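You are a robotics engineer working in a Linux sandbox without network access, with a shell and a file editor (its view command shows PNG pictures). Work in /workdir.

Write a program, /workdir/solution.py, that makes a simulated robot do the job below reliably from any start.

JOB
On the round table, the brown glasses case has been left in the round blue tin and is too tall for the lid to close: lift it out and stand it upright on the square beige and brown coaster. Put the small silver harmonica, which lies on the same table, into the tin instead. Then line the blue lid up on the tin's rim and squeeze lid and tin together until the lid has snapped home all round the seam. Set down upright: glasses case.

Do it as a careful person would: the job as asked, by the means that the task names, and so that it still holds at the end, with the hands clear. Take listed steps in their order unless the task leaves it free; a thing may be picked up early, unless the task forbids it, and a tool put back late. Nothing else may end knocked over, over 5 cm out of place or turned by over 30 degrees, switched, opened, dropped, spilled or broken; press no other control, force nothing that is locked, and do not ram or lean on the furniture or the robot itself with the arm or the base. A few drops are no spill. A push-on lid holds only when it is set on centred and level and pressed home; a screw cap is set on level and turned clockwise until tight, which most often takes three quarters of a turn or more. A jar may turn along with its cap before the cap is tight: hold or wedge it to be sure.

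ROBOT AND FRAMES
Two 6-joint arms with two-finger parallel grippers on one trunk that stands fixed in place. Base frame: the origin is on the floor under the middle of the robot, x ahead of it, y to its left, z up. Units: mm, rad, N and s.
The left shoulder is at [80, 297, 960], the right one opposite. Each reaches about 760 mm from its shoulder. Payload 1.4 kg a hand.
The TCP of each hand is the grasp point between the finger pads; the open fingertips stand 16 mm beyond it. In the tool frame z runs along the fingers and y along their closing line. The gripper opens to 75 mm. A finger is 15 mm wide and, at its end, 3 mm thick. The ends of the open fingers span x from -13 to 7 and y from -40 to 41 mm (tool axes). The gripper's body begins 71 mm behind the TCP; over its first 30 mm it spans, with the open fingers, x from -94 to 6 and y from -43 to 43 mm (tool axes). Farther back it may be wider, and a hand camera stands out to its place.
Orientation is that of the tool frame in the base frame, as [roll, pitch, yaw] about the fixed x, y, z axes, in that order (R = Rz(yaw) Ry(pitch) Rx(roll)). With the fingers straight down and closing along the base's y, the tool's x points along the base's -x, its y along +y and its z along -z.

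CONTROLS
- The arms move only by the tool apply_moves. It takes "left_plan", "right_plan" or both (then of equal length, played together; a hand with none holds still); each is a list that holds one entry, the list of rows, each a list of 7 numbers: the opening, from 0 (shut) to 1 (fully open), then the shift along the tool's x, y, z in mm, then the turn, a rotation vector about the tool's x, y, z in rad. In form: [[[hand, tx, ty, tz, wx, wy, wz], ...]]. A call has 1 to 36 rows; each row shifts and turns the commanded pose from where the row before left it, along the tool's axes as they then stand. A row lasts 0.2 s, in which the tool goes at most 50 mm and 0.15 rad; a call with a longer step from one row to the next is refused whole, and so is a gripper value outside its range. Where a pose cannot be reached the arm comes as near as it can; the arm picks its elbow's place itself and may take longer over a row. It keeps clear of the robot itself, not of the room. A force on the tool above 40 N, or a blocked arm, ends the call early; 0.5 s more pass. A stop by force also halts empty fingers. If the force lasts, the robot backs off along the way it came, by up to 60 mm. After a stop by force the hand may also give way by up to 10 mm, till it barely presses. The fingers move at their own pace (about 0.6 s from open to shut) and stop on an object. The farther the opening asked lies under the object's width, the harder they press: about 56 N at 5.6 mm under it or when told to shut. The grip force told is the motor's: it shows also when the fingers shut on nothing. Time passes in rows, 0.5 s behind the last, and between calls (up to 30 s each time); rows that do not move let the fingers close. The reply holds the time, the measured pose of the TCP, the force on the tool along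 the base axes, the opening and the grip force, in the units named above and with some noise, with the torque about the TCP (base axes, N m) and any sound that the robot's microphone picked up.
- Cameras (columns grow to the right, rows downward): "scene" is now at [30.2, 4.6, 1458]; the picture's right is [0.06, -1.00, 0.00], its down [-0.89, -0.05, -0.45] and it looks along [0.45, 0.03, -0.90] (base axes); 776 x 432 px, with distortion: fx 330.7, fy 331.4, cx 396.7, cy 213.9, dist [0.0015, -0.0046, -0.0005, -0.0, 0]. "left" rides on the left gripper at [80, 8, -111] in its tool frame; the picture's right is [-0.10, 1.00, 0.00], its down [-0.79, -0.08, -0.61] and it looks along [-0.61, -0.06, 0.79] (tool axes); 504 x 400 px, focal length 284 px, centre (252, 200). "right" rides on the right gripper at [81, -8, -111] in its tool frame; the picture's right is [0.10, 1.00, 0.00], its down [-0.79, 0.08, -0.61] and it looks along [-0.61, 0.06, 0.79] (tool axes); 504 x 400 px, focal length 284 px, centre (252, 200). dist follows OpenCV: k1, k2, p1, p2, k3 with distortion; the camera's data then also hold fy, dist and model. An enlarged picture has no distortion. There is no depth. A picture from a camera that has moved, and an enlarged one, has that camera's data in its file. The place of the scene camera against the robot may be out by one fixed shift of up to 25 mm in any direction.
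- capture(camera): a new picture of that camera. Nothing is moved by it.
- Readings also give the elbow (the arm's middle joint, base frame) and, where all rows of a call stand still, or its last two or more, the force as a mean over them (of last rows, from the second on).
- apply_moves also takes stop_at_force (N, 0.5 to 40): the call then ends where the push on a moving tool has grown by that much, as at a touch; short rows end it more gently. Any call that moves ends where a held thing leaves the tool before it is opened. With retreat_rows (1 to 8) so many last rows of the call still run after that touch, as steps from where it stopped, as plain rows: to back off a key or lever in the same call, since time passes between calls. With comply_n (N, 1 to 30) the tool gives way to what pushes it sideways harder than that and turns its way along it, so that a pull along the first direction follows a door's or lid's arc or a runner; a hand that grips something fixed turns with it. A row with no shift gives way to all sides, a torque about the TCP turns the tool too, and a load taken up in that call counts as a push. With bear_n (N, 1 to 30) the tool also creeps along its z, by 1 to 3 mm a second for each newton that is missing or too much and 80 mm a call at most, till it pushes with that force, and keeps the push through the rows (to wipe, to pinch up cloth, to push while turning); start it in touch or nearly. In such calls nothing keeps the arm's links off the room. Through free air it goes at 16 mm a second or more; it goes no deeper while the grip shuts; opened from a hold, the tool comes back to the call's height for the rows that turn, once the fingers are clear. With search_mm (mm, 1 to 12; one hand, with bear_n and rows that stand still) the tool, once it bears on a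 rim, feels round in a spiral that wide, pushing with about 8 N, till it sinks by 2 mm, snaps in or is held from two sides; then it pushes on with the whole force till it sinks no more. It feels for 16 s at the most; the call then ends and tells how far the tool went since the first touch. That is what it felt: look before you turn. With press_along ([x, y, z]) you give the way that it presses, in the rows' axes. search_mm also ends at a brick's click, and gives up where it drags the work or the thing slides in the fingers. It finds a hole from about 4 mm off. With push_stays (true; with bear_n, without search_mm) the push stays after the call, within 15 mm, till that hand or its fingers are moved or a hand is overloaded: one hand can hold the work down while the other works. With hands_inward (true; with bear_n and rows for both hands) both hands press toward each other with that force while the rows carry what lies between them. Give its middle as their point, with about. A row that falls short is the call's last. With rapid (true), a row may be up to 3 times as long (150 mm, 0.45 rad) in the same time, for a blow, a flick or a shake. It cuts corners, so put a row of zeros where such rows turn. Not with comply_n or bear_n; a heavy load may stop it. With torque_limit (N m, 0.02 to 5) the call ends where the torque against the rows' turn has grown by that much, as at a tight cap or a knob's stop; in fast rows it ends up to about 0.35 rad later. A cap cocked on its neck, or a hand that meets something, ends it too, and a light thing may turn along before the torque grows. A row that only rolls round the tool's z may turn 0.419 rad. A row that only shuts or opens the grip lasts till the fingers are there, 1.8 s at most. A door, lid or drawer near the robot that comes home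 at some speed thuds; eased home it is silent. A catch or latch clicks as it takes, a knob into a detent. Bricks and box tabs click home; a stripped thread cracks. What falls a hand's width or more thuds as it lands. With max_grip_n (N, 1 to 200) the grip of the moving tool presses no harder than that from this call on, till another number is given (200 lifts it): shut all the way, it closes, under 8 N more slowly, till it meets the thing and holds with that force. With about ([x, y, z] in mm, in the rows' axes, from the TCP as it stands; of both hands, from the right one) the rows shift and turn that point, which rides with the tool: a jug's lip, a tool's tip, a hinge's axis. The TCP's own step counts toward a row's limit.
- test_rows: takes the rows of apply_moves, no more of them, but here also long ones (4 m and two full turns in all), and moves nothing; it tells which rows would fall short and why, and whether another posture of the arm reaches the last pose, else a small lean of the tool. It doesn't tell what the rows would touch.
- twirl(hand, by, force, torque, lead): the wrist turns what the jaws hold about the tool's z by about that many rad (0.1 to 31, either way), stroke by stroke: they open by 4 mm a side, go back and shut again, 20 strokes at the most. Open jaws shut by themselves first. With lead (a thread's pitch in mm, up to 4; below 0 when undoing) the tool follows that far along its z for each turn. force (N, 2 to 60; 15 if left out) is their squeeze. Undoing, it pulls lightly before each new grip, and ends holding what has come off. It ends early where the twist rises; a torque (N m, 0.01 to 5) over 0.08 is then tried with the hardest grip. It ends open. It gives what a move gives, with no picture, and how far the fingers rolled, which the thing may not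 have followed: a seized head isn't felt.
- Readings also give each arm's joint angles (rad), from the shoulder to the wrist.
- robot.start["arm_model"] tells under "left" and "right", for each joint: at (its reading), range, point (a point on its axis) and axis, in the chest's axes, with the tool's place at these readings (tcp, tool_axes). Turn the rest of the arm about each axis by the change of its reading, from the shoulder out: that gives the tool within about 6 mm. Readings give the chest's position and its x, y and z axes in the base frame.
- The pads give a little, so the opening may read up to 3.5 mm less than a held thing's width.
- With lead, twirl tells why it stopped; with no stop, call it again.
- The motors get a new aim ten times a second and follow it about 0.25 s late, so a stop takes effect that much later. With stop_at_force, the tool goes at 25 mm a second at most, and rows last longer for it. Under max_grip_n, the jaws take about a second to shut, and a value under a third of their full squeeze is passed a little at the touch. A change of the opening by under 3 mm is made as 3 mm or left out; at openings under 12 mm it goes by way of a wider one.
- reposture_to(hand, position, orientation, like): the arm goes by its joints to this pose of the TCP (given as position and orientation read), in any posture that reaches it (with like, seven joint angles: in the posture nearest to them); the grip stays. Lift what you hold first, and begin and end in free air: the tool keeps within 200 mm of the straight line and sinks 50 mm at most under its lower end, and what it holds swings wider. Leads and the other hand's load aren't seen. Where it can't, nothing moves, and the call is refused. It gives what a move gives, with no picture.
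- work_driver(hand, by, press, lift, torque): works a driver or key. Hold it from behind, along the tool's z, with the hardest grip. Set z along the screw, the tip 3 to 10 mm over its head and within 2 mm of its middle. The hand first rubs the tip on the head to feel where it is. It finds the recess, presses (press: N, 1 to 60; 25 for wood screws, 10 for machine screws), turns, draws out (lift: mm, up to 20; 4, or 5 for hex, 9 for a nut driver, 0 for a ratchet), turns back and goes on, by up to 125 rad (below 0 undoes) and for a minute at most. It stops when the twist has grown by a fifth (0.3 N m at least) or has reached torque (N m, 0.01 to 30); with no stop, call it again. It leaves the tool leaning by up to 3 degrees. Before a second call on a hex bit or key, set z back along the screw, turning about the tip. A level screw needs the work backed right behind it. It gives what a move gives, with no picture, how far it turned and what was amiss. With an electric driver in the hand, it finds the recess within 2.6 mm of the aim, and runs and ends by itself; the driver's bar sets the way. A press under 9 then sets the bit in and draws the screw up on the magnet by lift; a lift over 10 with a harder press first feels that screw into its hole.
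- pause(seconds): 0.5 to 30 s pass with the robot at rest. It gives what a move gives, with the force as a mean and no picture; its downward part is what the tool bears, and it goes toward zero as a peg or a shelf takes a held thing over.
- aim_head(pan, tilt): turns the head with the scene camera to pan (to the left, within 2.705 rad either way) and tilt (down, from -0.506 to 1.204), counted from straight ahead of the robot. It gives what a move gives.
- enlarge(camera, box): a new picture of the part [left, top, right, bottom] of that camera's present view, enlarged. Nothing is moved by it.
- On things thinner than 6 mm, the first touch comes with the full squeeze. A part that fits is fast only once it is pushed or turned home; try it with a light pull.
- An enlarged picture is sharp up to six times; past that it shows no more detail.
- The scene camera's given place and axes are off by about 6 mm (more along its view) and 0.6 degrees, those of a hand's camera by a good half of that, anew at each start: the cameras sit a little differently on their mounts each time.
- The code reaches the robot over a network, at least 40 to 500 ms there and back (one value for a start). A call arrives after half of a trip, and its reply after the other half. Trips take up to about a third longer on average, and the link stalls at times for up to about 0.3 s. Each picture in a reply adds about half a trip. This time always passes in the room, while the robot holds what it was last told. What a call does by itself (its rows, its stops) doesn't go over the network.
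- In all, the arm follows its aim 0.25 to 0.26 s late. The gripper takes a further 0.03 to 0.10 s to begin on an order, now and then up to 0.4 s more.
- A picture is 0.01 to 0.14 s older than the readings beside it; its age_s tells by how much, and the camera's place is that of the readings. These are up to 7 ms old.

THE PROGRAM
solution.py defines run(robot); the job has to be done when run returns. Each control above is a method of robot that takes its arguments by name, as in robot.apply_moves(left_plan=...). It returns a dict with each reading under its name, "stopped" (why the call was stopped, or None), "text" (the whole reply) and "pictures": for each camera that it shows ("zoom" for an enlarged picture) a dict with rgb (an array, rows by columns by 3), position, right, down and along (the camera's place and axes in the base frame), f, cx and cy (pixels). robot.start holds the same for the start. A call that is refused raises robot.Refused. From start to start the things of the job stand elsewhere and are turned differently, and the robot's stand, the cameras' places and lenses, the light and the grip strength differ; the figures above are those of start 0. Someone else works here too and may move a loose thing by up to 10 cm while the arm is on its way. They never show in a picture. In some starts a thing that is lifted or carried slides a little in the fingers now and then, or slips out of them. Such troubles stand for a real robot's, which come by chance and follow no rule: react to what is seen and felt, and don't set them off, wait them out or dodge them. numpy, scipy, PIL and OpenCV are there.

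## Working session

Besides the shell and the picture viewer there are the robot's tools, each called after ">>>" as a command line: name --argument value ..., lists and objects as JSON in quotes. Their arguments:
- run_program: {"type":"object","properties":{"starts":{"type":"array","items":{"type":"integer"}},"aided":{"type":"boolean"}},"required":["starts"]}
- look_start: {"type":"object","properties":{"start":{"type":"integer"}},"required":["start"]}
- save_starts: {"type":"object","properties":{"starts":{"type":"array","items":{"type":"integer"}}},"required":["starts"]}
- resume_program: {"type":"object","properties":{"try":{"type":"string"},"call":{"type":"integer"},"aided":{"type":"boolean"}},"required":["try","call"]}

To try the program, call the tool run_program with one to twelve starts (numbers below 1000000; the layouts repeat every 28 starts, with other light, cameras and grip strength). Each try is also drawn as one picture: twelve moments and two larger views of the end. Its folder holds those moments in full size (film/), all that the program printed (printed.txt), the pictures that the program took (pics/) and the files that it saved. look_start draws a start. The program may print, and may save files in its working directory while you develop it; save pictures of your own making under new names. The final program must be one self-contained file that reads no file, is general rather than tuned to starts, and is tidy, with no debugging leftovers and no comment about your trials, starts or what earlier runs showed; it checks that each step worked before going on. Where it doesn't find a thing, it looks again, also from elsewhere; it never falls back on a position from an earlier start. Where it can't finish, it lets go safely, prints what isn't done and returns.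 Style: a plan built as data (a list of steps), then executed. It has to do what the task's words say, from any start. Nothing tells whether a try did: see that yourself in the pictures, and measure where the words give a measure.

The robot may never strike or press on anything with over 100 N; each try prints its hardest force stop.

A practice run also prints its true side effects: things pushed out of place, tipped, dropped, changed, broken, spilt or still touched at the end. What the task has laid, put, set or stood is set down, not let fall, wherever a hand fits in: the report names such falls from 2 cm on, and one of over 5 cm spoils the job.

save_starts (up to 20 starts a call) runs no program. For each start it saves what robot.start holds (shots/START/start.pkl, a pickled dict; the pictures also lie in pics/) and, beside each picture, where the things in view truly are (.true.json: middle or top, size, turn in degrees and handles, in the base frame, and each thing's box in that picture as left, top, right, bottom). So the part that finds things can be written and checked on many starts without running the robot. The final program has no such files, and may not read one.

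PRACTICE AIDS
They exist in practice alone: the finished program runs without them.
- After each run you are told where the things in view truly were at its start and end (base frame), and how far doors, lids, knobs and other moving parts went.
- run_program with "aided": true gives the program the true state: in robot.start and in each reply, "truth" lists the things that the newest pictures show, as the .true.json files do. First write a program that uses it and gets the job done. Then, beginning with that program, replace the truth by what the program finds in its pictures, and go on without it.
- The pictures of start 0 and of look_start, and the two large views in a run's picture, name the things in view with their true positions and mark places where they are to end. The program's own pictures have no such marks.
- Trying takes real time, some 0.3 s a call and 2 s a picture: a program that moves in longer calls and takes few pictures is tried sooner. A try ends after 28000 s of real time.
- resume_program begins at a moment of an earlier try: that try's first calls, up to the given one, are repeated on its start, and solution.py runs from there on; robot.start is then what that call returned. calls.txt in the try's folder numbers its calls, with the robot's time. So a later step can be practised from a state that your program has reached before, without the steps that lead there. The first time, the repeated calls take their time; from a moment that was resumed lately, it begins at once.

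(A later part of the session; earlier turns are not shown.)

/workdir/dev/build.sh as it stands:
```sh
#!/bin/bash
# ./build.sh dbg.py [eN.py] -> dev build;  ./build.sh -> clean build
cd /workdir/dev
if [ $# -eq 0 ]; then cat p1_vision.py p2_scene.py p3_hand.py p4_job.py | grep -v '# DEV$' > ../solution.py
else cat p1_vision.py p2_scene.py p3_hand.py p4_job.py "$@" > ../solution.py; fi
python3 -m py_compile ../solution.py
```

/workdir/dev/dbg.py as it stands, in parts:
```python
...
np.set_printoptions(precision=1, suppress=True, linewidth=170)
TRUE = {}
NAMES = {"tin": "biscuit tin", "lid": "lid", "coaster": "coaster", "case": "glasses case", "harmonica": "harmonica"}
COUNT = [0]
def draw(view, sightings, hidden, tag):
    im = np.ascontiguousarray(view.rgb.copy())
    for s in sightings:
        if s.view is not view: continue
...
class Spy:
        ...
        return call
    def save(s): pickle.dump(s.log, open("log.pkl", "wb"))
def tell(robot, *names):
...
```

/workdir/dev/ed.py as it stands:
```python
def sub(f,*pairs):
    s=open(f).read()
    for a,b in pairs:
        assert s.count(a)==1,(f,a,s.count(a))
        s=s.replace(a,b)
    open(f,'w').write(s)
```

>>> run_program --starts '[0,1]' --aided true

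```text
start 0: the program ran to its end; ended at 214 s after 136 calls; force stops 0; side effects: none; picture: runs/012_start0/film.png
truly, at the start (base frame, mm): glasses case middle [480.0, 230.0, 709.0], turned 90.0 degrees; coaster middle [615.0, 120.0, 662.0], turned 90.0 degrees; harmonica middle [627.0, -46.0, 670.0], turned -169.0 degrees; biscuit tin top [480.0, 230.0, 664.0], turned 90.0 degrees; biscuit tin middle [480.0, 230.0, 702.0], turned 90.0 degrees; lid middle [440.0, 20.0, 677.0], turned 90.0 degrees; controller piano sixth a key middle [270.0, 512.0, 758.0], slid to -0.0 (shut 0.0, open 10.0); controller piano sixth b key middle [295.0, 514.0, 758.0], slid to -0.0 (shut 0.0, open 10.0); controller piano sixth g key middle [245.0, 509.0, 758.0], slid to -0.0 (shut 0.0, open 10.0); controller piano seventh c key middle [314.0, 517.0, 758.0], slid to -0.0 (shut 0.0, open 10.0); controller piano sixth f key middle [220.0, 507.0, 758.0], slid to -0.0 (shut 0.0, open 10.0); controller piano seventh d key middle [340.0, 519.0, 758.0], slid to -0.0 (shut 0.0, open 10.0); controller piano sixth e key middle [201.0, 507.0, 758.0], slid to -0.0 (shut 0.0, open 10.0); controller piano seventh e key middle [365.0, 521.0, 758.0], slid to -0.0 (shut 0.0, open 10.0); controller piano sixth d key middle [175.0, 505.0, 758.0], slid to -0.0 (shut 0.0, open 10.0); controller piano seventh f key middle [385.0, 521.0, 758.0], slid to -0.0 (shut 0.0, open 10.0)
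truly, at the end (base frame, mm): glasses case middle [618.0, 121.0, 710.0], turned 179.0 degrees; coaster middle [615.0, 120.0, 662.0], turned 90.0 degrees; biscuit tin middle [480.0, 230.0, 702.0], turned 90.0 degrees; controller piano sixth g key middle [245.0, 509.0, 758.0], slid to -0.0 (shut 0.0, open 10.0); controller piano sixth f key middle [220.0, 507.0, 758.0], slid to -0.0 (shut 0.0, open 10.0); controller piano sixth a key middle [270.0, 512.0, 758.0], slid to -0.0 (shut 0.0, open 10.0); controller piano sixth f sharp key middle [228.0, 543.0, 770.0], slid to -0.0 (shut 0.0, open 10.0); controller piano sixth g sharp key middle [255.0, 545.0, 770.0], slid to -0.0 (shut 0.0, open 10.0); controller piano sixth e key middle [201.0, 507.0, 758.0], slid to -0.0 (shut 0.0, open 10.0); controller piano sixth a sharp key middle [281.0, 548.0, 770.0], slid to -0.0 (shut 0.0, open 10.0); controller piano sixth b key middle [295.0, 514.0, 758.0], slid to -0.0 (shut 0.0, open 10.0); controller piano sixth d sharp key middle [186.0, 539.0, 770.0], slid to -0.0 (shut 0.0, open 10.0); controller piano sixth d key middle [175.0, 505.0, 758.0], slid to -0.0 (shut 0.0, open 10.0); controller piano seventh c key middle [314.0, 517.0, 758.0], slid to -0.0 (shut 0.0, open 10.0); controller piano sixth c sharp key middle [159.0, 537.0, 770.0], slid to -0.0 (shut 0.0, open 10.0); controller piano seventh c sharp key middle [323.0, 552.0, 770.0], slid to -0.0 (shut 0.0, open 10.0)
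truly, parts that move: controller piano sixth a key slides from 0 (shut) to 10 (open) mm: -0 at the start, -0 to -0 on the way, -0 at the end; controller piano sixth b key slides from 0 (shut) to 10 (open) mm: -0 at the start, -0 to -0 on the way, -0 at the end; controller piano sixth g key slides from 0 (shut) to 10 (open) mm: -0 at the start, -0 to -0 on the way, -0 at the end; controller piano seventh c key slides from 0 (shut) to 10 (open) mm: -0 at the start, -0 to -0 on the way, -0 at the end; controller piano sixth f key slides from 0 (shut) to 10 (open) mm: -0 at the start, -0 to -0 on the way, -0 at the end; controller piano seventh d key slides from 0 (shut) to 10 (open) mm: -0 at the start, -0 to -0 on the way, -0 at the end; controller piano sixth e key slides from 0 (shut) to 10 (open) mm: -0 at the start, -0 to -0 on the way, -0 at the end; controller piano seventh e key slides from 0 (shut) to 10 (open) mm: -0 at the start, -0 to -0 on the way, -0 at the end
.7  0.9] cas2/2 tab2/2 tin30/34 lid1/1
SURVEY#25 tin [484.1 233.8 670.5] lid [ -37.9 -210.2    0. ] -0 coa [ 136.1 -108.5    0. ] 1 cas [ 140.3 -108.3    5. ] 176 har [-19.5  -2.1   4. ] 2 missing []
   TRUE tin [480. 230. 660.] lid [ -40. -210.    0.] 90/0 coa [ 135. -110.    0.] 90/0 cas [ 138. -109.    5.] 179/0 har [-15.   0.   4.] 180/0
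Next: line the lid up and press it home
PICK lid left cost 6 gap 50.0 [445.8  24.2 708.9 -60.    5.   -0. ] off [-0.3  0.6 38.5] goal [ 0.  0. 72.] 45 strain [473.2   0.4]
 look#26 l [449.8  28.2 751.6 -60.2   6.2   0.9] err [ 6.5  1.1 11.2  0.6 -3.6  0.4] coa10/10 tab12/14 lid41/41
 look#27 l [445.2  24.6 734.6 -60.9   4.7   0.1] err [ 6.9  1.1 11.1  0.7 -3.6  0.4] coa2/3 tab14/14 lid41/41
 look#28 l [446.2  23.4 708.3 -60.    4.5  -0.2] err [ 6.3  0.4 11.   0.9 -3.6  0.4] tab12/14 lid39/39
    gripped gap 20.1 grip change [ 1.9  0.  -1.3  0.  -0.2 -0. ]
 look#29 l [464.9 233.9 844.1 -15.   11.8  -0. ] err [ 1.9  0.6 15.2  1.3 -3.8  0.5] tin48/48 lid79/88
    LID off [-17.6   0.  136.7] axis [-6.   1.5] TRUE (array([-17.,   1., 134.]), 6, [480.0, 230.0])
 look#31 l [469.8 238.6 827.1 -14.6  12.3  -0.6] err [ 1.9  1.9 15.5  1.1 -3.7  0.5] tin42/42 lid78/85
    LID off [-12.7   3.6 119.8] axis [-6.6  1.7] TRUE (array([-12.,   4., 117.]), 6, [480.0, 230.0])
 look#33 l [471.9 238.1 814.  -15.   12.3  -0.3] err [ 2.1  3.1 16.   1.3 -3.6  0.5] tin25/25 lid72/77
    LID off [-10.7   3.2 106.6] axis [-6.6  1.5] TRUE (array([ -9.,   4., 103.]), 7, [480.0, 230.0])
 look#35 l [473.1 237.9 797.  -15.1  12.6  -0.7] err [ 1.9  1.9 15.7  1.2 -3.5  0.4] tin25/25 lid60/68
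    LID off [-9.3  3.3 89.8] axis [-6.5  2.1] TRUE (array([-8.,  4., 87.]), 7, [480.0, 230.0])
 look#37 l [480.2 234.4 793.2 -15.6  12.   -0.6] err [ 1.7  2.8 15.6  1.2 -3.6  0.5] tin25/25 lid60/66
    LID off [-2.6  0.2 85.9] axis [-5.9  2.1] TRUE (array([-1.,  1., 83.]), 6, [480.0, 230.0])
 look#39 l [484.  232.7 782.7 -14.7   5.2   0. ] err [ 1.5  2.1 14.8  1.3 -3.8  0.4] tin25/25 lid62/69
    LID off [-1.3 -0.9 75.2] axis [ 0.2 -0.2] TRUE (array([ 1.,  0., 72.]), 1, [480.0, 230.0])
  c128 t204 l p [482.8 229.9 763.8] F [-4.1  1.6 12.4] gap 46.2 0.0  ['heard: snap']
SURVEY#41 tin [484.6 233.8 670.5] har [0. 0. 4.] -0 lid [-0.4 -0.1 72. ] 45 coa [ 135.5 -108.5   -0. ] 0 cas [ 139.8 -108.     5. ] 176 missing []
   TRUE tin [480. 230. 660.] lid [ 0.  0. 71.] 135/0 coa [ 135. -110.    0.] 90/0 cas [ 138. -109.    5.] 179/0 har [-15.   0.   4.] 180/0
The job is done.

start 1: the program ran to its end; ended at 180 s after 130 calls; force stops 0; side effects: none; picture: runs/012_start1/film.png
truly, at the start (base frame, mm): glasses case middle [430.0, 280.0, 709.0], turned 90.0 degrees; coaster middle [565.0, 170.0, 662.0], turned 90.0 degrees; harmonica middle [561.0, 68.0, 670.0], turned 32.0 degrees; biscuit tin top [430.0, 280.0, 664.0], turned 90.0 degrees; biscuit tin middle [430.0, 280.0, 702.0], turned 90.0 degrees; lid middle [390.0, 70.0, 677.0], turned 90.0 degrees; controller piano seventh d key middle [290.0, 569.0, 758.0], slid to -0.0 (shut 0.0, open 10.0); controller piano seventh e key middle [316.0, 571.0, 758.0], slid to -0.0 (shut 0.0, open 10.0); controller piano seventh f key middle [335.0, 571.0, 758.0], slid to -0.0 (shut 0.0, open 10.0); controller piano seventh c key middle [264.0, 566.0, 758.0], slid to -0.0 (shut 0.0, open 10.0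); controller piano sixth b key middle [246.0, 564.0, 758.0], slid to -0.0 (shut 0.0, open 10.0); controller piano seventh g key middle [360.0, 574.0, 758.0], slid to -0.0 (shut 0.0, open 10.0); controller piano sixth a key middle [220.0, 561.0, 758.0], slid to -0.0 (shut 0.0, open 10.0); controller piano seventh a key middle [385.0, 576.0, 758.0], slid to -0.0 (shut 0.0, open 10.0); controller piano seventh d sharp key middle [301.0, 604.0, 770.0], slid to -0.0 (shut 0.0, open 10.0); controller piano sixth g key middle [195.0, 559.0, 758.0], slid to -0.0 (shut 0.0, open 10.0)
truly, at the end (base frame, mm): glasses case middle [566.0, 169.0, 710.0], turned -180.0 degrees; coaster middle [565.0, 170.0, 662.0], turned 90.0 degrees; biscuit tin middle [430.0, 280.0, 702.0], turned 90.0 degrees; controller piano sixth b key middle [246.0, 564.0, 758.0], slid to -0.0 (shut 0.0, open 10.0); controller piano sixth a key middle [220.0, 561.0, 758.0], slid to -0.0 (shut 0.0, open 10.0); controller piano seventh c key middle [264.0, 566.0, 758.0], slid to -0.0 (shut 0.0, open 10.0); controller piano sixth g key middle [195.0, 559.0, 758.0], slid to -0.0 (shut 0.0, open 10.0); controller piano seventh d key middle [290.0, 569.0, 758.0], slid to -0.0 (shut 0.0, open 10.0); controller piano sixth f key middle [170.0, 557.0, 758.0], slid to -0.0 (shut 0.0, open 10.0); controller piano sixth a sharp key middle [231.0, 598.0, 770.0], slid to -0.0 (shut 0.0, open 10.0); controller piano sixth g sharp key middle [205.0, 595.0, 770.0], slid to -0.0 (shut 0.0, open 10.0); controller piano seventh e key middle [316.0, 571.0, 758.0], slid to -0.0 (shut 0.0, open 10.0); controller piano seventh c sharp key middle [273.0, 601.0, 770.0], slid to -0.0 (shut 0.0, open 10.0); mixer gain knob middle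 [475.0, -413.0, 896.0], turned to 108.0 degrees (shut 0.0, open 270.0); controller piano sixth f sharp key middle [178.0, 593.0, 770.0], slid to -0.0 (shut 0.0, open 10.0); controller piano seventh f key middle [335.0, 571.0, 758.0], slid to -0.0 (shut 0.0, open 10.0)
truly, parts that move: controller piano seventh d key slides from 0 (shut) to 10 (open) mm: -0 at the start, -0 to -0 on the way, -0 at the end; controller piano seventh e key slides from 0 (shut) to 10 (open) mm: -0 at the start, -0 to -0 on the way, -0 at the end; controller piano seventh f key slides from 0 (shut) to 10 (open) mm: -0 at the start, -0 to -0 on the way, -0 at the end; controller piano seventh c key slides from 0 (shut) to 10 (open) mm: -0 at the start, -0 to -0 on the way, -0 at the end; controller piano sixth b key slides from 0 (shut) to 10 (open) mm: -0 at the start, -0 to -0 on the way, -0 at the end; controller piano seventh g key slides from 0 (shut) to 10 (open) mm: -0 at the start, -0 to -0 on the way, -0 at the end; controller piano sixth a key slides from 0 (shut) to 10 (open) mm: -0 at the start, -0 to -0 on the way, -0 at the end; controller piano seventh a key slides from 0 (shut) to 10 (open) mm: -0 at the start, -0 to -0 on the way, -0 at the end
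0.  277.6 679.4] lid [ -41.7 -209.6    0. ] 0 coa [ 134.2 -111.1    0. ] -0 cas [ 136.2 -111.8    5. ] 178 har [-19.5  -1.4   4. ] -0 missing []
   TRUE tin [430. 280. 660.] lid [ -40. -210.    0.] 90/0 coa [ 135. -110.    0.] 90/0 cas [ 136. -111.    5.] -180/0 har [-18.  -1.   4.] 0/0
Next: line the lid up and press it home
PICK lid left cost 0 gap 50.0 [408.4  68.  717.4 -30.   -0.    0. ] off [ 0.  0. 38.] goal [ 0.  0. 72.] 30 strain [425.4   0.1]
 look#23 l [409.8  75.4 761.5 -29.5  -0.1   1.7] err [19.4  3.  18.   0.3  0.4  0.6] lid42/42 cas24/30 tin8/8 tab11/12 coa13/13
 look#24 l [406.1  69.9 742.4 -30.   -0.6   0.2] err [19.5  3.6 18.1  0.4  0.5  0.8] lid39/39 cas16/21 tin8/8 tab6/6 coa9/11
 look#25 l [408.8  66.6 717.1 -30.   -0.4  -0.3] err [20.1  3.7 18.5  0.4  0.8  1. ] lid38/38 cas6/12 tin8/8 tab4/4 coa13/13
    gripped gap 19.8 grip change [ 1.7  0.  -0.4  0.  -0.4  0. ]
 look#26 l [436.6 268.7 852.   -0.4   5.9  -1.6] err [20.4 -2.2 19.6 -1.   1.5  0.8] tin42/45 lid82/92
    LID off [-13.4  -9.4 135. ] axis [-6.8  0.9] TRUE (array([-13., -10., 134.]), 7, [430.0, 280.0])
 look#28 l [438.7 277.5 836.3   0.1   5.6  -1.3] err [20.5 -2.4 20.1 -1.3  1.5  0.8] tin37/37 lid78/85
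    LID off [-11.6  -0.6 119.4] axis [-6.5  0.5] TRUE (array([-11.,  -1., 119.]), 7, [430.0, 280.0])
 look#30 l [437.5 278.2 820.6  -0.2   6.   -1. ] err [20.6 -1.  20.4 -1.3  1.4  0.8] tin24/24 lid67/73
    LID off [-12.8   0.4 103.8] axis [-6.8  0.3] TRUE (array([-12.,   0., 103.]), 7, [430.0, 280.0])
 look#32 l [439.6 278.6 806.7  -0.1   6.5  -0.6] err [20.6 -0.3 20.5 -1.   1.3  0.8] tin24/24 lid62/66
    LID off [-10.2   0.7  90. ] axis [-7.  -0.4] TRUE (array([-10.,   0.,  89.]), 7, [430.0, 280.0])
 look#34 l [448.3 277.5 804.2   0.1   5.6  -0.7] err [20.4 -1.5 20.5 -0.9  1.3  0.8] tin24/24 lid63/66
    LID off [-1.9 -0.6 87.5] axis [-6.1 -0.4] TRUE (array([-2., -1., 86.]), 6, [430.0, 280.0])
 look#36 l [452.6 277.7 790.3  -0.1  -0.8  -0.8] err [20.3 -2.5 21.1 -0.9  1.2  0.9] tin24/24 lid63/68
    LID off [-0.3 -0.2 73.5] axis [-0.3  0.1] TRUE (array([ 1.,  0., 72.]), 0, [430.0, 280.0])
  c123 t173 l p [438.8 279.5 763.3] F [-5.1 -0.3 13.6] gap 45.8 0.0  ['heard: snap']
SURVEY#38 tin [450.5 277.6 679.4] har [0. 0. 4.] -0 lid [-0.7 -0.1 72. ] 30 coa [ 133.8 -111.1   -0. ] -1 cas [ 135.7 -112.     5. ] 178 missing []
   TRUE tin [430. 280. 660.] lid [ 0.  0. 71.] 120/0 coa [ 135. -110.    0.] 90/0 cas [ 136. -111.    5.] -180/0 har [-18.  -1.   4.] 0/0
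The job is done.
```

View /workdir/runs/012_start0/film.png

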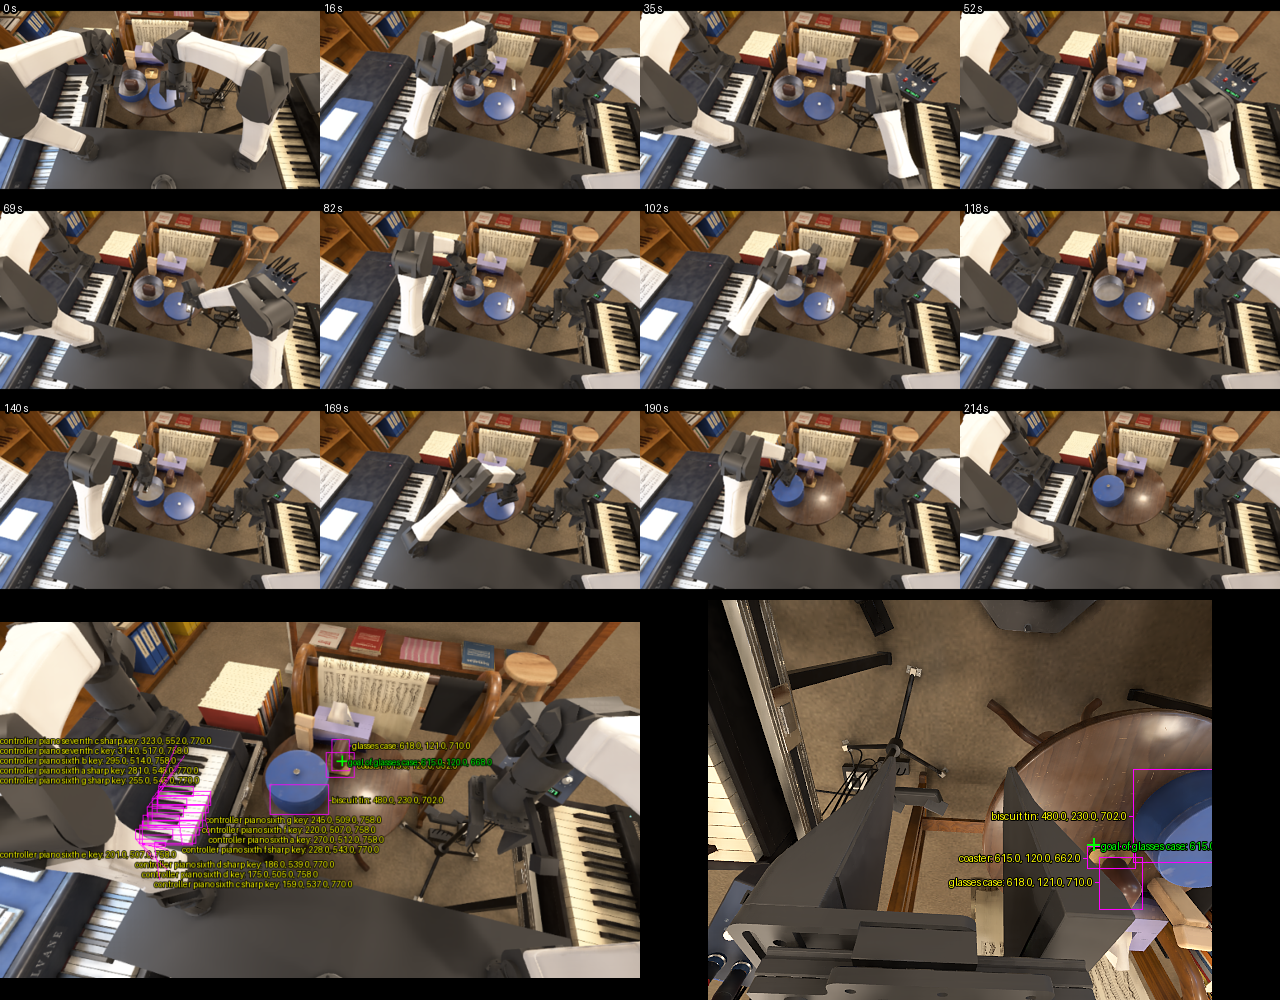

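```bash
cd /workdir/dev
python3 - <<'E'
from ed import sub
sub('dbg.py',("TRUE = {}\n","""TRUE = {}
_print = print
def print(*a):
    with open("dbg.txt", "a") as f: _print(*a, file=f)
    if str(a[0]).startswith(("Trouble", "Not done", "The job")): _print(*a)
"""),
("    def save(s): pickle.dump(s.log, open(\"log.pkl\", \"wb\"))","    def save(s): pickle.dump(s.log, open(\"log.pkl\", \"wb\")); pickle.dump(s.start, open(\"start.pkl\", \"wb\"))"))
E
./build.sh dbg.py; grep -v "TRUE tin" ../runs/012_start1/printed.txt | cut -c1-170 | head -42; du -sh ../runs/012_start0; df -h /workdir | tail -1
```

```text
SURVEY#1 tin [450.1 277.6 679.4] lid [ -41.7 -209.6    0. ] 0 coa [ 134.1 -111.1    0. ] -0 cas [1.1 0.9 4. ] 91 har [ 128.4 -212.2    0. ] 31 missing []
    calibrated True [-2.7 -0.9  1.  -0.2 -0.1  0.2]
 look#2 l [447.3 194.7 937.9 -15.3 -11.3  -0.7] err [23.9 -3.1 19.   0.4  1.2  1.1] lid65/65 har28/28 cas34/48 tin49/49 tab31/34 coa37/37
    calibrated True [-2.9  2.3  8.7 -0.1 -0.   0.1]
 look#3 r [349.1 -31.  933.4  45.4  -8.5   0.2] err [19.2  3.  15.2  0.6 -1.7  0.9] lid63/63 har19/19 cas15/15 tin45/47 tab43/44 coa40/40
Next: bring the harmonica within reach of the hand at the tin
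PICK harmonica right cost 114 gap 58.0 [565.5  57.6 698.5  31.   40.   -0. ] off [-15.1   0.   19.1] goal [ 0.  58.  17.5] 0 strain [466.6   0.1]
 look#4 r [561.9  47.5 746.5  30.3  37.4  -1.1] err [15.3 -3.8 22.2 -1.2 -1.3  0.5] lid11/11 har35/36 tin16/16 tab12/13 coa36/36
 look#5 r [566.   59.4 730.2  32.2  40.   -0.2] err [15.4 -3.4 21.8 -1.7 -1.5  0.2] lid10/10 har33/36 tin13/17 tab9/11 coa33/34
 look#6 r [566.   58.4 697.4  29.4  39.8  -0.2] err [16.  -3.1 22.  -1.4 -1.6 -0. ] lid12/13 har36/36 tin5/8 tab6/11 coa25/26
    gripped gap 27.4 grip change [ 0.2  0.  -1.3  0.   0.   0. ]
 look#7 r [396.3 127.1 771.4   0.7  40.5   1.1] err [15.3 -2.4 19.4 -0.8 -1.1  0.7] lid30/30 cas6/13 tin38/38 tab12/16 coa7/7
 look#8 r [394.7 126.7 727.9  -0.1  39.9  -0.6] err [16.  -2.6 19.7 -1.  -1.4  0.7] lid27/27 cas6/7 tin15/20 tab13/14 coa2/2
SURVEY#9 tin [450.1 277.6 679.4] lid [ -41.7 -209.6    0. ] 0 coa [ 134.1 -111.1    0. ] -0 cas [1.1 0.8 4. ] 91 har [ -37.3 -147.2   17. ] 0 missing []
Next: stand the glasses case on the coaster
PICK case left cost 40 gap 74.0 [451.1 281.9 742.4 -89.1  25.    0. ] off [ 3.4 -0.  59. ] goal [0. 0. 5.] 180 strain [347.8   1.6]
 look#10 l [450.2 283.1 828.2 -89.2  26.    1.3] err [19.8 -1.7 20.4 -0.9  1.2  0.9] lid29/31 cas35/36 tin44/44 tab25/31 coa14/16
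 look#11 l [451.7 279.3 742.9 -90.4  25.7   0.1] err [20.2 -1.3 20.5 -1.1  1.2  0.9] tin31/31 cas22/44 tab2/2
    gripped gap 43.5 grip change [ 3.   0.  -2.   0.   0.6 -0. ]
 look#12 l [583.3 167.5 856.3  -0.7  25.1  -0.3] err [19.4  0.8 16.1 -0.7  1.2  0.9] coa6/6 tab11/11
 look#13 l [586.5 165.7 792.2  -1.3  25.3  -0.2] err [20.   1.5 16.5 -0.8  1.2  0.4] tin6/6 coa13/13 tab8/9
 look#14 l [583.  168.1 757.6  -0.7  25.6   0.2] err [20.1  1.7 17.1 -0.7  1.3  0.4] tin8/8 coa19/21 tab8/8
SURVEY#15 tin [450.  277.6 679.4] lid [ -41.6 -209.6    0. ] 0 coa [ 134.3 -111.1    0. ] -0 cas [ 136.3 -111.9    5. ] 178 har [ -37.2 -147.1   17. ] 0 missing []
Next: lay the harmonica in the tin
PICK harmonica left cost 36 gap 44.0 [410.1 129.7 718.6   0.5  20.    5. ] off [-2.7 -0.7 22.2] goal [-18.   0.   4.] 0 strain [327.6   0.5]
 look#16 l [409.  134.5 812.2   0.5  20.3   6.1] err [19.4  1.9 17.9  0.1  1.1  0.5] lid37/37 har29/30 cas28/29 tin31/34 tab12/12 coa18/18
 look#17 l [411.5 129.1 748.9   1.1  20.2   4.9] err [19.6  2.2 18.5  0.2  1.3  0.5] lid29/32 har33/36 cas17/24 tin25/25 tab10/10 coa15/15
 look#18 l [409.4 130.4 718.3   1.8  19.9   4.9] err [19.4  1.6 18.3 -0.   1.3  0.6] lid21/26 har35/36 cas11/16 tin24/26 tab6/6 coa15/15
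    gripped gap 27.5 grip change [-0.7  0.  -0.1  0.  -0.2  0. ]
 look#19 l [426.7 268.4 822.6  -0.1  19.9  -1.7] err [19.5 -1.9 19.  -0.9  1.1  0.2] lid16/16 cas10/13 tin40/41 tab11/14 coa4/5
 look#20 l [429.6 278.5 747.    0.   19.3   0.1] err [20.2 -2.6 19.  -1.   1.1  0.2] tin50/51 lid4/4 cas7/8 tab9/11
 look#21 l [431.1 277.  719.9  -0.2  20.1  -0. ] err [20.6 -1.7 19.  -1.   1.   0.2] tin29/30 lid1/1 cas0/1 tab2/2
SURVEY#22 tin [450.  277.6 679.4] lid [ -41.7 -209.6    0. ] 0 coa [ 134.2 -111.1    0. ] -0 cas [ 136.2 -111.8    5. ] 178 har [-19.5  -1.4   4. ] -0 missing []
Next: line the lid up and press it home
PICK lid left cost 0 gap 50.0 [408.4  68.  717.4 -30.   -0.    0. ] off [ 0.  0. 38.] goal [ 0.  0. 72.] 30 strain [425.4   0.1]
 look#23 l [409.8  75.4 761.5 -29.5  -0.1   1.7] err [19.4  3.  18.   0.3  0.4  0.6] lid42/42 cas24/30 tin8/8 tab11/12 coa13/13
 look#24 l [406.1  69.9 742.4 -30.   -0.6   0.2] err [19.5  3.6 18.1  0.4  0.5  0.8] lid39/39 cas16/21 tin8/8 tab6/6 coa9/11
 look#25 l [408.8  66.6 717.1 -30.   -0.4  -0.3] err [20.1  3.7 18.5  0.4  0.8  1. ] lid38/38 cas6/12 tin8/8 tab4/4 coa13/13
    gripped gap 19.8 grip change [ 1.7  0.  -0.4  0.  -0.4  0. ]
 look#26 l [436.6 268.7 852.   -0.4   5.9  -1.6] err [20.4 -2.2 19.6 -1.   1.5  0.8] tin42/45 lid82/92
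    LID off [-13.4  -9.4 135. ] axis [-6.8  0.9] TRUE (array([-13., -10., 134.]), 7, [430.0, 280.0])
 look#28 l [438.7 277.5 836.3   0.1   5.6  -1.3] err [20.5 -2.4 20.1 -1.3  1.5  0.8] tin37/37 lid78/85
108M	../runs/012_start0
/dev/vda        252G  2.7G   79G   4% /
```

```bash
cd /workdir/dev; wc -l *.py; cat build.sh; ls /workdir/runs | tail -20
```

```text
    16 a1.py
    25 a2.py
    23 a3.py
    22 a4.py
    92 dbg.py
    26 e1.py
    27 e2.py
    52 e3.py
    29 e4.py
    22 e5.py
    18 e6.py
     6 ed.py
     9 fake.py
    24 g1.py
    22 g10.py
    12 g11.py
    21 g12.py
     8 g13.py
    16 g14.py
    50 g2.py
    14 g3.py
    19 g4.py
    37 g5.py
    44 g6.py
    45 g7.py
    32 g8.py
    22 g9.py
    38 kin0.py
    23 ov.py
   382 p1_vision.py
   253 p2_scene.py
   263 p3_hand.py
   274 p4_job.py
    22 r1.py
    43 r2.py
     6 replay.py
     5 s2.py
    12 show.py
     6 t.py
     9 t1.py
    10 t2.py
    18 t3.py
    14 t4.py
    87 vis.py
    44 xlib.py
  2242 total
#!/bin/bash
# ./build.sh dbg.py [eN.py] -> dev build;  ./build.sh -> clean build
cd /workdir/dev
if [ $# -eq 0 ]; then cat p1_vision.py p2_scene.py p3_hand.py p4_job.py | grep -v '# DEV$' > ../solution.py
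else cat p1_vision.py p2_scene.py p3_hand.py p4_job.py "$@" > ../solution.py; fi
python3 -m py_compile ../solution.py
003_start3
004_start3
005_start0
005_start1
005_start12
005_start19
005_start2
005_start21
005_start5
005_start6
005_start8
005_start9
006_start1
007_start1
008_start1
009_start1
010_start0
011_start0
012_start0
012_start1
```

```bash
cd /workdir/dev; cat p1_vision.py
```

```text
"""Swap the glasses case in the tin for the harmonica, then close the tin.

The things are found by fitting their outlines to edges in the pictures. The head camera
maps the table; each hand measures its own true pose against that map before it acts.
Units are mm, rad and N. A frame is a 4 x 4 matrix; a thing's origin is the middle of its foot.
"""
import re
from collections import namedtuple
from contextlib import contextmanager

import cv2
import numpy as np
from numpy.linalg import inv, norm
from scipy.linalg import block_diag
from scipy.spatial.transform import Rotation

DEG = np.pi / 180
UP = np.array([0.0, 0.0, 1.0])
FLAT = np.array([1.0, 1.0, 0.0])

TABLE_RADIUS = 260.0
TIN_RADIUS, TIN_HEIGHT, TIN_FLOOR = 97.3, 85.0, 4.0
LID_RADIUS, LID_TOP, LID_HEIGHT, KNOB_WIDTH = 100.4, 18.5, 34.0, 20.0
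LID_PROFILE = np.array([(LID_RADIUS, 1.0), (LID_RADIUS, 13.0), (98.5, 16.5), (95.0, LID_TOP)])
LID_SEAT = 72.0
COASTER_FACE, COASTER_HEIGHT = 90.4, 5.0
CASE_SIZE = np.array([76.0, 44.0, 90.0])
HARMONICA_SIZE = np.array([102.0, 28.0, 21.0])
FULL_GAP = 75.0


class Trouble(Exception):
    """A step did not work out as expected."""


# ---------------------------------------------------------------------------- geometry

def frame(position=(0, 0, 0), axes=None):
    result = np.eye(4)
    result[:3, 3] = position
    if axes is not None:
        result[:3, :3] = axes
    return result


def turn(vector):
    return Rotation.from_rotvec(vector).as_matrix()


def standing(position, yaw=0.0):
    return frame(position, turn(UP * yaw))


def yaw_of(pose):
    return np.arctan2(pose[1, 0], pose[0, 0])


def lean_of(pose):
    return np.arccos(np.clip(pose[2, 2], -1, 1))


def apply(pose, points):
    return np.asarray(points, float) @ pose[:3, :3].T + pose[:3, 3]


def shifted(pose, shift):
    return frame(shift) @ pose


def nudged(pose, change):
    """The pose shifted by change[:3] and turned by change[3:] about its own origin."""
    change = np.asarray(change, float)
    result = np.tile(pose, change.shape[:-1] + (1, 1))
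    result[..., :3, 3] += change[..., :3]
    result[..., :3, :3] = turn(change[..., 3:]) @ pose[:3, :3]
    return result


def change_between(start, end):
    """The change for which nudged(start, change) is end."""
    spin = Rotation.from_matrix(end[:3, :3] @ start[:3, :3].T).as_rotvec()
    return np.r_[end[:3, 3] - start[:3, 3], spin]


def is_small(change, tolerance):
    """Whether a change is within so many mm, and half as many degrees."""
    return norm(change[:3]) < tolerance and norm(change[3:]) < (0.5 + tolerance / 2) * DEG


def spread(shift, spin):
    """The covariance of a change; both are one standard deviation or three."""
    return np.diag(np.r_[np.broadcast_to(shift, 3), np.broadcast_to(spin, 3)].astype(float) ** 2 + 1e-12)


def unit(vectors):
    return vectors / (norm(vectors, axis=-1, keepdims=True) + 1e-12)


def compass(count):
    angles = np.linspace(0, 2 * np.pi, count, endpoint=False)
    return np.c_[np.cos(angles), np.sin(angles), np.zeros(count)]


# ---------------------------------------------------------------------------- outlines
# An outline is what an eye at a given place (in the thing's frame) sees of a thing: edges,
# each with its kind of contrast, its points, their tangents and the model's slack in mm.

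Edge = namedtuple("Edge", "kind points tangents slack")


def polyline(corners, counts):
    points, tangents = [], []
    for start, end, count in zip(corners, corners[1:], counts):
        points.append(start + np.linspace(0.14, 0.86, count)[:, None] * (end - start))
        tangents.append(np.tile(unit(end - start), (count, 1)))
    return np.vstack(points), np.vstack(tangents)


def rectangle(length, width, height, counts):
    signs = np.array([(1, -1, 1), (1, 1, 1), (-1, 1, 1), (-1, -1, 1), (1, -1, 1)])
    return polyline(signs * [length / 2, width / 2, height], counts * 2)


def lathe(profile, eye, count=72):
    out = compass(count)
    points = profile[None, :, :1] * out[:, None] + profile[None, :, 1:] * UP
    rays = points - eye
    widest = np.argmax(np.einsum("ijk,ik->ij", rays, out) / np.abs(rays[..., 2]), axis=1)
    return points[np.arange(count), widest], np.cross(UP, out)


def silhouette(cloud, eye, count=48):
    ahead = unit(cloud.mean(0) - eye)
    across = unit(np.cross(ahead, [0.3, 1.0, 0.1]))
    rays = cloud - eye
    flat = 1000 * np.c_[rays @ across, rays @ np.cross(ahead, across)] / (rays @ ahead)[:, None]
    hull = cv2.convexHull(flat.astype(np.float32), returnPoints=False, clockwise=True)[:, 0]
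    hull = np.r_[hull, hull[0]]
    way = np.r_[0, np.cumsum(norm(np.diff(flat[hull], axis=0), axis=1))]
    marks = np.linspace(0, way[-1], count, endpoint=False)

    def at(place):
        return np.array([np.interp(place, way[:-1], axis, period=way[-1]) for axis in cloud[hull[:-1]].T]).T

    return at(marks), unit(at(marks + way[-1] / 100) - at(marks - way[-1] / 100))


def rounded_box(size, radius):
    index = np.arange(600) + 0.5
    height = 1 - index / 300
    ring = np.sqrt(1 - height ** 2)
    ball = np.c_[ring * np.cos(2.39996 * index), ring * np.sin(2.39996 * index), height]
    return np.sign(ball) * (np.array(size) / 2 - radius) + radius * ball + UP * size[2] / 2


CASE_SKIN = rounded_box((81.0, 47.0, 93.0), 21.0)


def tin_outline(eye):
    out = compass(72)
    along = np.cross(UP, out)
    near = np.sum(out * unit(eye - TIN_RADIUS * out), axis=1) > 0.15
    return [Edge("rim", TIN_RADIUS * out + UP * TIN_HEIGHT, along, 0.3),
            Edge("blue", TIN_RADIUS * out[near], along[near], 0.4)]


def lid_outline(eye):
    return [Edge("blue", *lathe(LID_PROFILE, eye), 0.4)]


def table_outline(eye):
    profile = np.array([(TABLE_RADIUS - 2, 0.0), (TABLE_RADIUS + 2, -8.0), (TABLE_RADIUS - 2, -16.0)])
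    return [Edge("any", *lathe(profile, eye, 96), 3.0)]


def coaster_outline(eye):
    return [Edge("bright", *rectangle(COASTER_FACE, COASTER_FACE, COASTER_HEIGHT, [10, 10]), 0.4)]


def harmonica_outline(eye):
    return [Edge("bright", *rectangle(98.0, 25.0, 18.5, [6, 12]), 1.5)]


def case_outline(eye):
    return [Edge("brown", *silhouette(CASE_SKIN, eye), 1.5)]


def fingers_outline(eye):
    """The tips of the fully open fingers, in the tool frame."""
    corners = np.array([(-29.8, 37.5, -15), (-5.7, 37.5, 15.7), (6.3, 37.5, 16), (6.3, 40.3, 16), (6.3, 44.7, -8)])
    return [Edge("any", *polyline(corners * [1, side, 1], [12, 6, 4, 10]), 0.2) for side in (1, -1)]


OUTLINES = {"table": table_outline, "tin": tin_outline, "lid": lid_outline, "coaster": coaster_outline,
            "harmonica": harmonica_outline, "case": case_outline, "fingers": fingers_outline}


# ---------------------------------------------------------------------------- pictures

# For each kind of edge: the channel that falls across it, outward, and by how much at least.
CONTRASTS = {"blue": ("blue", 0.12), "bright": ("red", 0.18), "brown": ("brown", 0.06)}
DIRECTIONS = 16


class View:
    """A picture without distortion, with the camera's frame as the robot reads it."""

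    def __init__(self, picture):
        axes = np.array([picture["right"], picture["down"], picture["along"]], float).T
        self.camera = frame(picture["position"], Rotation.from_matrix(axes).as_matrix())
        self.focal = picture["f"]
        self.centre = np.array([picture["cx"], picture["cy"]]) - 0.5
        self.rgb = np.asarray(picture["rgb"])
        self.size = np.array(self.rgb.shape[1::-1])
        smooth = cv2.GaussianBlur(self.rgb.astype(np.float32), (0, 0), 0.7) + 12
        red, green, blue = np.log(smooth).transpose(2, 0, 1)
        self.channels = {"light": np.log(smooth.mean(2)), "red": np.ascontiguousarray(red),
                         "blue": blue - red, "brown": red - green}
        self.maps = {}

    def pixels(self, points):
        """Where points given in the camera's frame show."""
        return self.centre + self.focal * points[..., :2] / np.maximum(points[..., 2:], 1)

    def inside(self, pixels):
        return np.all((pixels > 4) & (pixels < self.size - 5), axis=-1)

    def mask(self, corners, margin):
        """The pixels that a convex solid covers, given its corners in the camera's frame."""
        mask = np.zeros(self.rgb.shape[:2], np.uint8)
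        cv2.fillConvexPoly(mask, cv2.convexHull(self.pixels(corners).astype(np.int32)), 1)
        return cv2.dilate(mask, np.ones((2 * margin + 1,) * 2)) > 0

    def trace(self, seen, edge):
        """Pixels and outward normals of an edge; seen is the thing's frame (or many) in the camera's."""
        axes = np.swapaxes(seen[..., :3, :3], -1, -2)
        points = edge.points @ axes + seen[..., None, :3, 3]
        pixels = self.pixels(points)
        along = unit(self.pixels(points + 0.1 * edge.tangents @ axes) - pixels)
        return pixels, along[..., ::-1] * [-1, 1]

    def sample(self, channel, pixels):
        pixels = pixels.astype(np.float32)
        return cv2.remap(self.channels[channel], pixels[..., 0], pixels[..., 1], cv2.INTER_LINEAR,
                         borderMode=cv2.BORDER_REPLICATE)

    def nearest_edges(self, kind, pixels, normals, reach):
        """How far along each normal the likeliest edge lies, and how clear it is (0 to 1)."""
        steps = np.arange(-reach - 3, reach + 3.01, 0.5)
        line = pixels[:, None] + steps[None, :, None] * normals[:, None]
        side = 1.5 * normals[:, None, ::-1] * [1, -1]

        def profile(channel):
            return sum(self.sample(channel, line + k * side) for k in (-1, 0, 1)) / 3

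        def fall(channel, least):
            values = profile(channel)
            return (values[:, 4:-8] - values[:, 8:-4]) / least

        strength = fall(*CONTRASTS[kind]) if kind in CONTRASTS else np.hypot(fall("light", 0.15), fall("blue", 0.12))
        if kind == "rim":
            light = profile("light")
            ridge = light[:, 6:-6] - np.maximum(light[:, 2:-10], light[:, 10:-2])
            strength = 0.3 * strength + np.maximum(ridge / 0.1, 0)
        steps, rows = steps[6:-6], np.arange(len(pixels))
        best = np.argmax(np.minimum(strength, 2 + 0.3 * strength) * np.exp(-0.5 * (steps / reach) ** 2), axis=1)
        for _ in range(3):
            middle = np.clip(best, 1, len(steps) - 2)
            before, peak, after = (strength[rows, middle + k] for k in (-1, 0, 1))
            best = middle - 1 + np.argmax([before, peak, after], axis=0)
        fine = np.clip(0.5 * (after - before) / np.maximum(2 * peak - before - after, 1e-6), -1, 1)
        return steps[middle] + 0.5 * fine, np.clip(peak - 0.4, 0, 1)

    def edge_map(self, kind):
        """For each direction, at half size: how clear an edge of this kind lies close by (0 to 1)."""
        if kind not in self.maps:
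            def falls(channel, least):
                slope = [cv2.Sobel(self.channels[channel], cv2.CV_32F, *order) / 4 for order in ((1, 0), (0, 1))]
                floor = 0.6 * np.hypot(*slope)
                return np.array([cv2.threshold(-float(x) * slope[0] - float(y) * slope[1] - floor, 0, 0, cv2.THRESH_TOZERO)[1]
                                 for x, y, _ in compass(DIRECTIONS)]) / (0.4 * least)

            if kind in CONTRASTS:
                layers = falls(*CONTRASTS[kind])
            else:
                layers = np.maximum(falls("light", 0.15), falls("blue", 0.12))
                layers = np.maximum(layers, np.roll(layers, DIRECTIONS // 2, axis=0))
            self.maps[kind] = np.array([
                cv2.GaussianBlur(cv2.dilate(np.clip(cv2.blur(layer, (2, 2)) - 0.4, 0, 1), np.ones((5, 5)))[::2, ::2], (0, 0), 1)
                for layer in layers])
        return self.maps[kind]

    def support(self, seen, edge):
        """For many frames of a thing in the camera's: how well the picture bears out each point of an edge."""
        pixels, normals = self.trace(seen, edge)
        direction = np.round(np.arctan2(normals[..., 1], normals[..., 0]) * DIRECTIONS / (2 * np.pi)).astype(int)
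        cells = np.round(np.clip(pixels, 0, self.size - 2) / 2).astype(int)
        values = self.edge_map(edge.kind)[direction % DIRECTIONS, cells[..., 1], cells[..., 0]]
        return np.where(self.inside(pixels), values, 0.25)


# ---------------------------------------------------------------------------- fitting
# A model maps unknowns (one vector, or many as rows) to a list of sightings.

Sighting = namedtuple("Sighting", "name view camera pose")
Fit = namedtuple("Fit", "values covariance matched visible")


def visible_edges(sighting, hidden):
    seen = inv(sighting.camera) @ sighting.pose
    edges = []
    for edge in OUTLINES[sighting.name](inv(seen)[:3, 3]):
        if len(edge.points):
            keep = sighting.view.inside(sighting.view.trace(seen, edge)[0])
            if hidden:
                keep &= ~hidden(sighting, apply(sighting.pose, edge.points))
            if keep.any():
                edges.append(edge._replace(points=edge.points[keep], tangents=edge.tangents[keep]))
    return edges


def refine(model, mean, covariance, values, reaches, hidden=None):
    """Robust least squares on the distances of outline points from the picture's edges."""
    stiffness = inv(covariance)
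    steps = 1e-3 * np.sqrt(np.diag(covariance))
    for reach in reaches:
        parts, names = [], []
        varied = model(values + np.diag(steps))
        for sighting, other in zip(model(values), varied):
            view, seen = sighting.view, inv(sighting.camera) @ sighting.pose
            for edge in visible_edges(sighting, hidden):
                pixels, normals = view.trace(seen, edge)
                slack = np.hypot(0.8, edge.slack * view.focal / apply(seen, edge.points)[:, 2])
                offsets, clarity = view.nearest_edges(edge.kind, pixels, normals, int(max(reach, 2 * slack.mean())))
                moved = view.trace(inv(other.camera) @ other.pose, edge)[0] - pixels
                parts.append(np.c_[offsets, clarity, slack, np.sum(moved * normals, axis=-1).T / steps])
                names += [sighting.name] * len(pixels)
        if not parts:
            return Fit(mean, covariance, {}, {})
        data = np.vstack(parts)
        (offsets, clarity, slack), slopes = data[:, :3].T, data[:, 3:]
        change = np.zeros(len(values))
        for width in np.geomspace(reach / 2, reach / 6, 5):
            scale = np.maximum(width, slack)
            weights = clarity / (scale + (offsets - slopes @ change) ** 2 / scale) ** 2
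            normal = slopes.T @ (slopes * weights[:, None]) + stiffness
            change = np.linalg.solve(normal, slopes.T @ (weights * offsets) + stiffness @ (mean - values))
        values = values + change
    good = (np.abs(offsets - slopes @ change) < 1.6 * slack) & (clarity > 0.3)
    names = np.array(names)
    return Fit(values, inv(normal), {name: int(good[names == name].sum()) for name in set(names)},
               {name: int(np.sum(names == name)) for name in set(names)})


def support(model, values, centre, hidden=None):
    """How many outline points the pictures bear out for each row of values, and of how many."""
    total, count = np.zeros(len(values)), 0
    for sighting, many in zip(model(centre), model(values)):
        seen = inv(many.camera) @ many.pose
        for edge in visible_edges(sighting, hidden):
            total += sighting.view.support(seen, edge).sum(-1)
            count += len(edge.points)
    return total, count


def search(model, mean, covariance, hidden=None, draws=2500):
    """Draw guesses from the prior, breed the best of them and refine a few distinct ones."""
    random = np.random.default_rng(0)
    root = np.linalg.cholesky(covariance)
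    guesses = random.normal(size=(draws, len(mean))) * 1.2
    for width in (0.45, 0.2, 0.0):
        scores = support(model, mean + guesses @ root.T, mean, hidden)[0] - 0.3 * np.sum(guesses ** 2, axis=1)
        best = guesses[np.argsort(-scores)[:40]]
        guesses = np.vstack([best, np.repeat(best, 25, axis=0) + width * random.normal(size=(1000, len(mean)))])
    starts = [np.zeros(len(mean)), best[0], best[np.argmax(norm(best - best[0], axis=1))]]
    fits = [refine(model, mean, covariance, mean + root @ start, (8, 5, 4, 3, 3), hidden) for start in starts]
    return max(fits, key=lambda fit: sum(fit.matched.values()) - 0.3 * norm(inv(root) @ (fit.values - mean)) ** 2)


def share(fit, name):
    """The part of a thing's visible outline that a fit matched."""
    return fit.matched.get(name, 0) / max(fit.visible.get(name, 0), 1)
```

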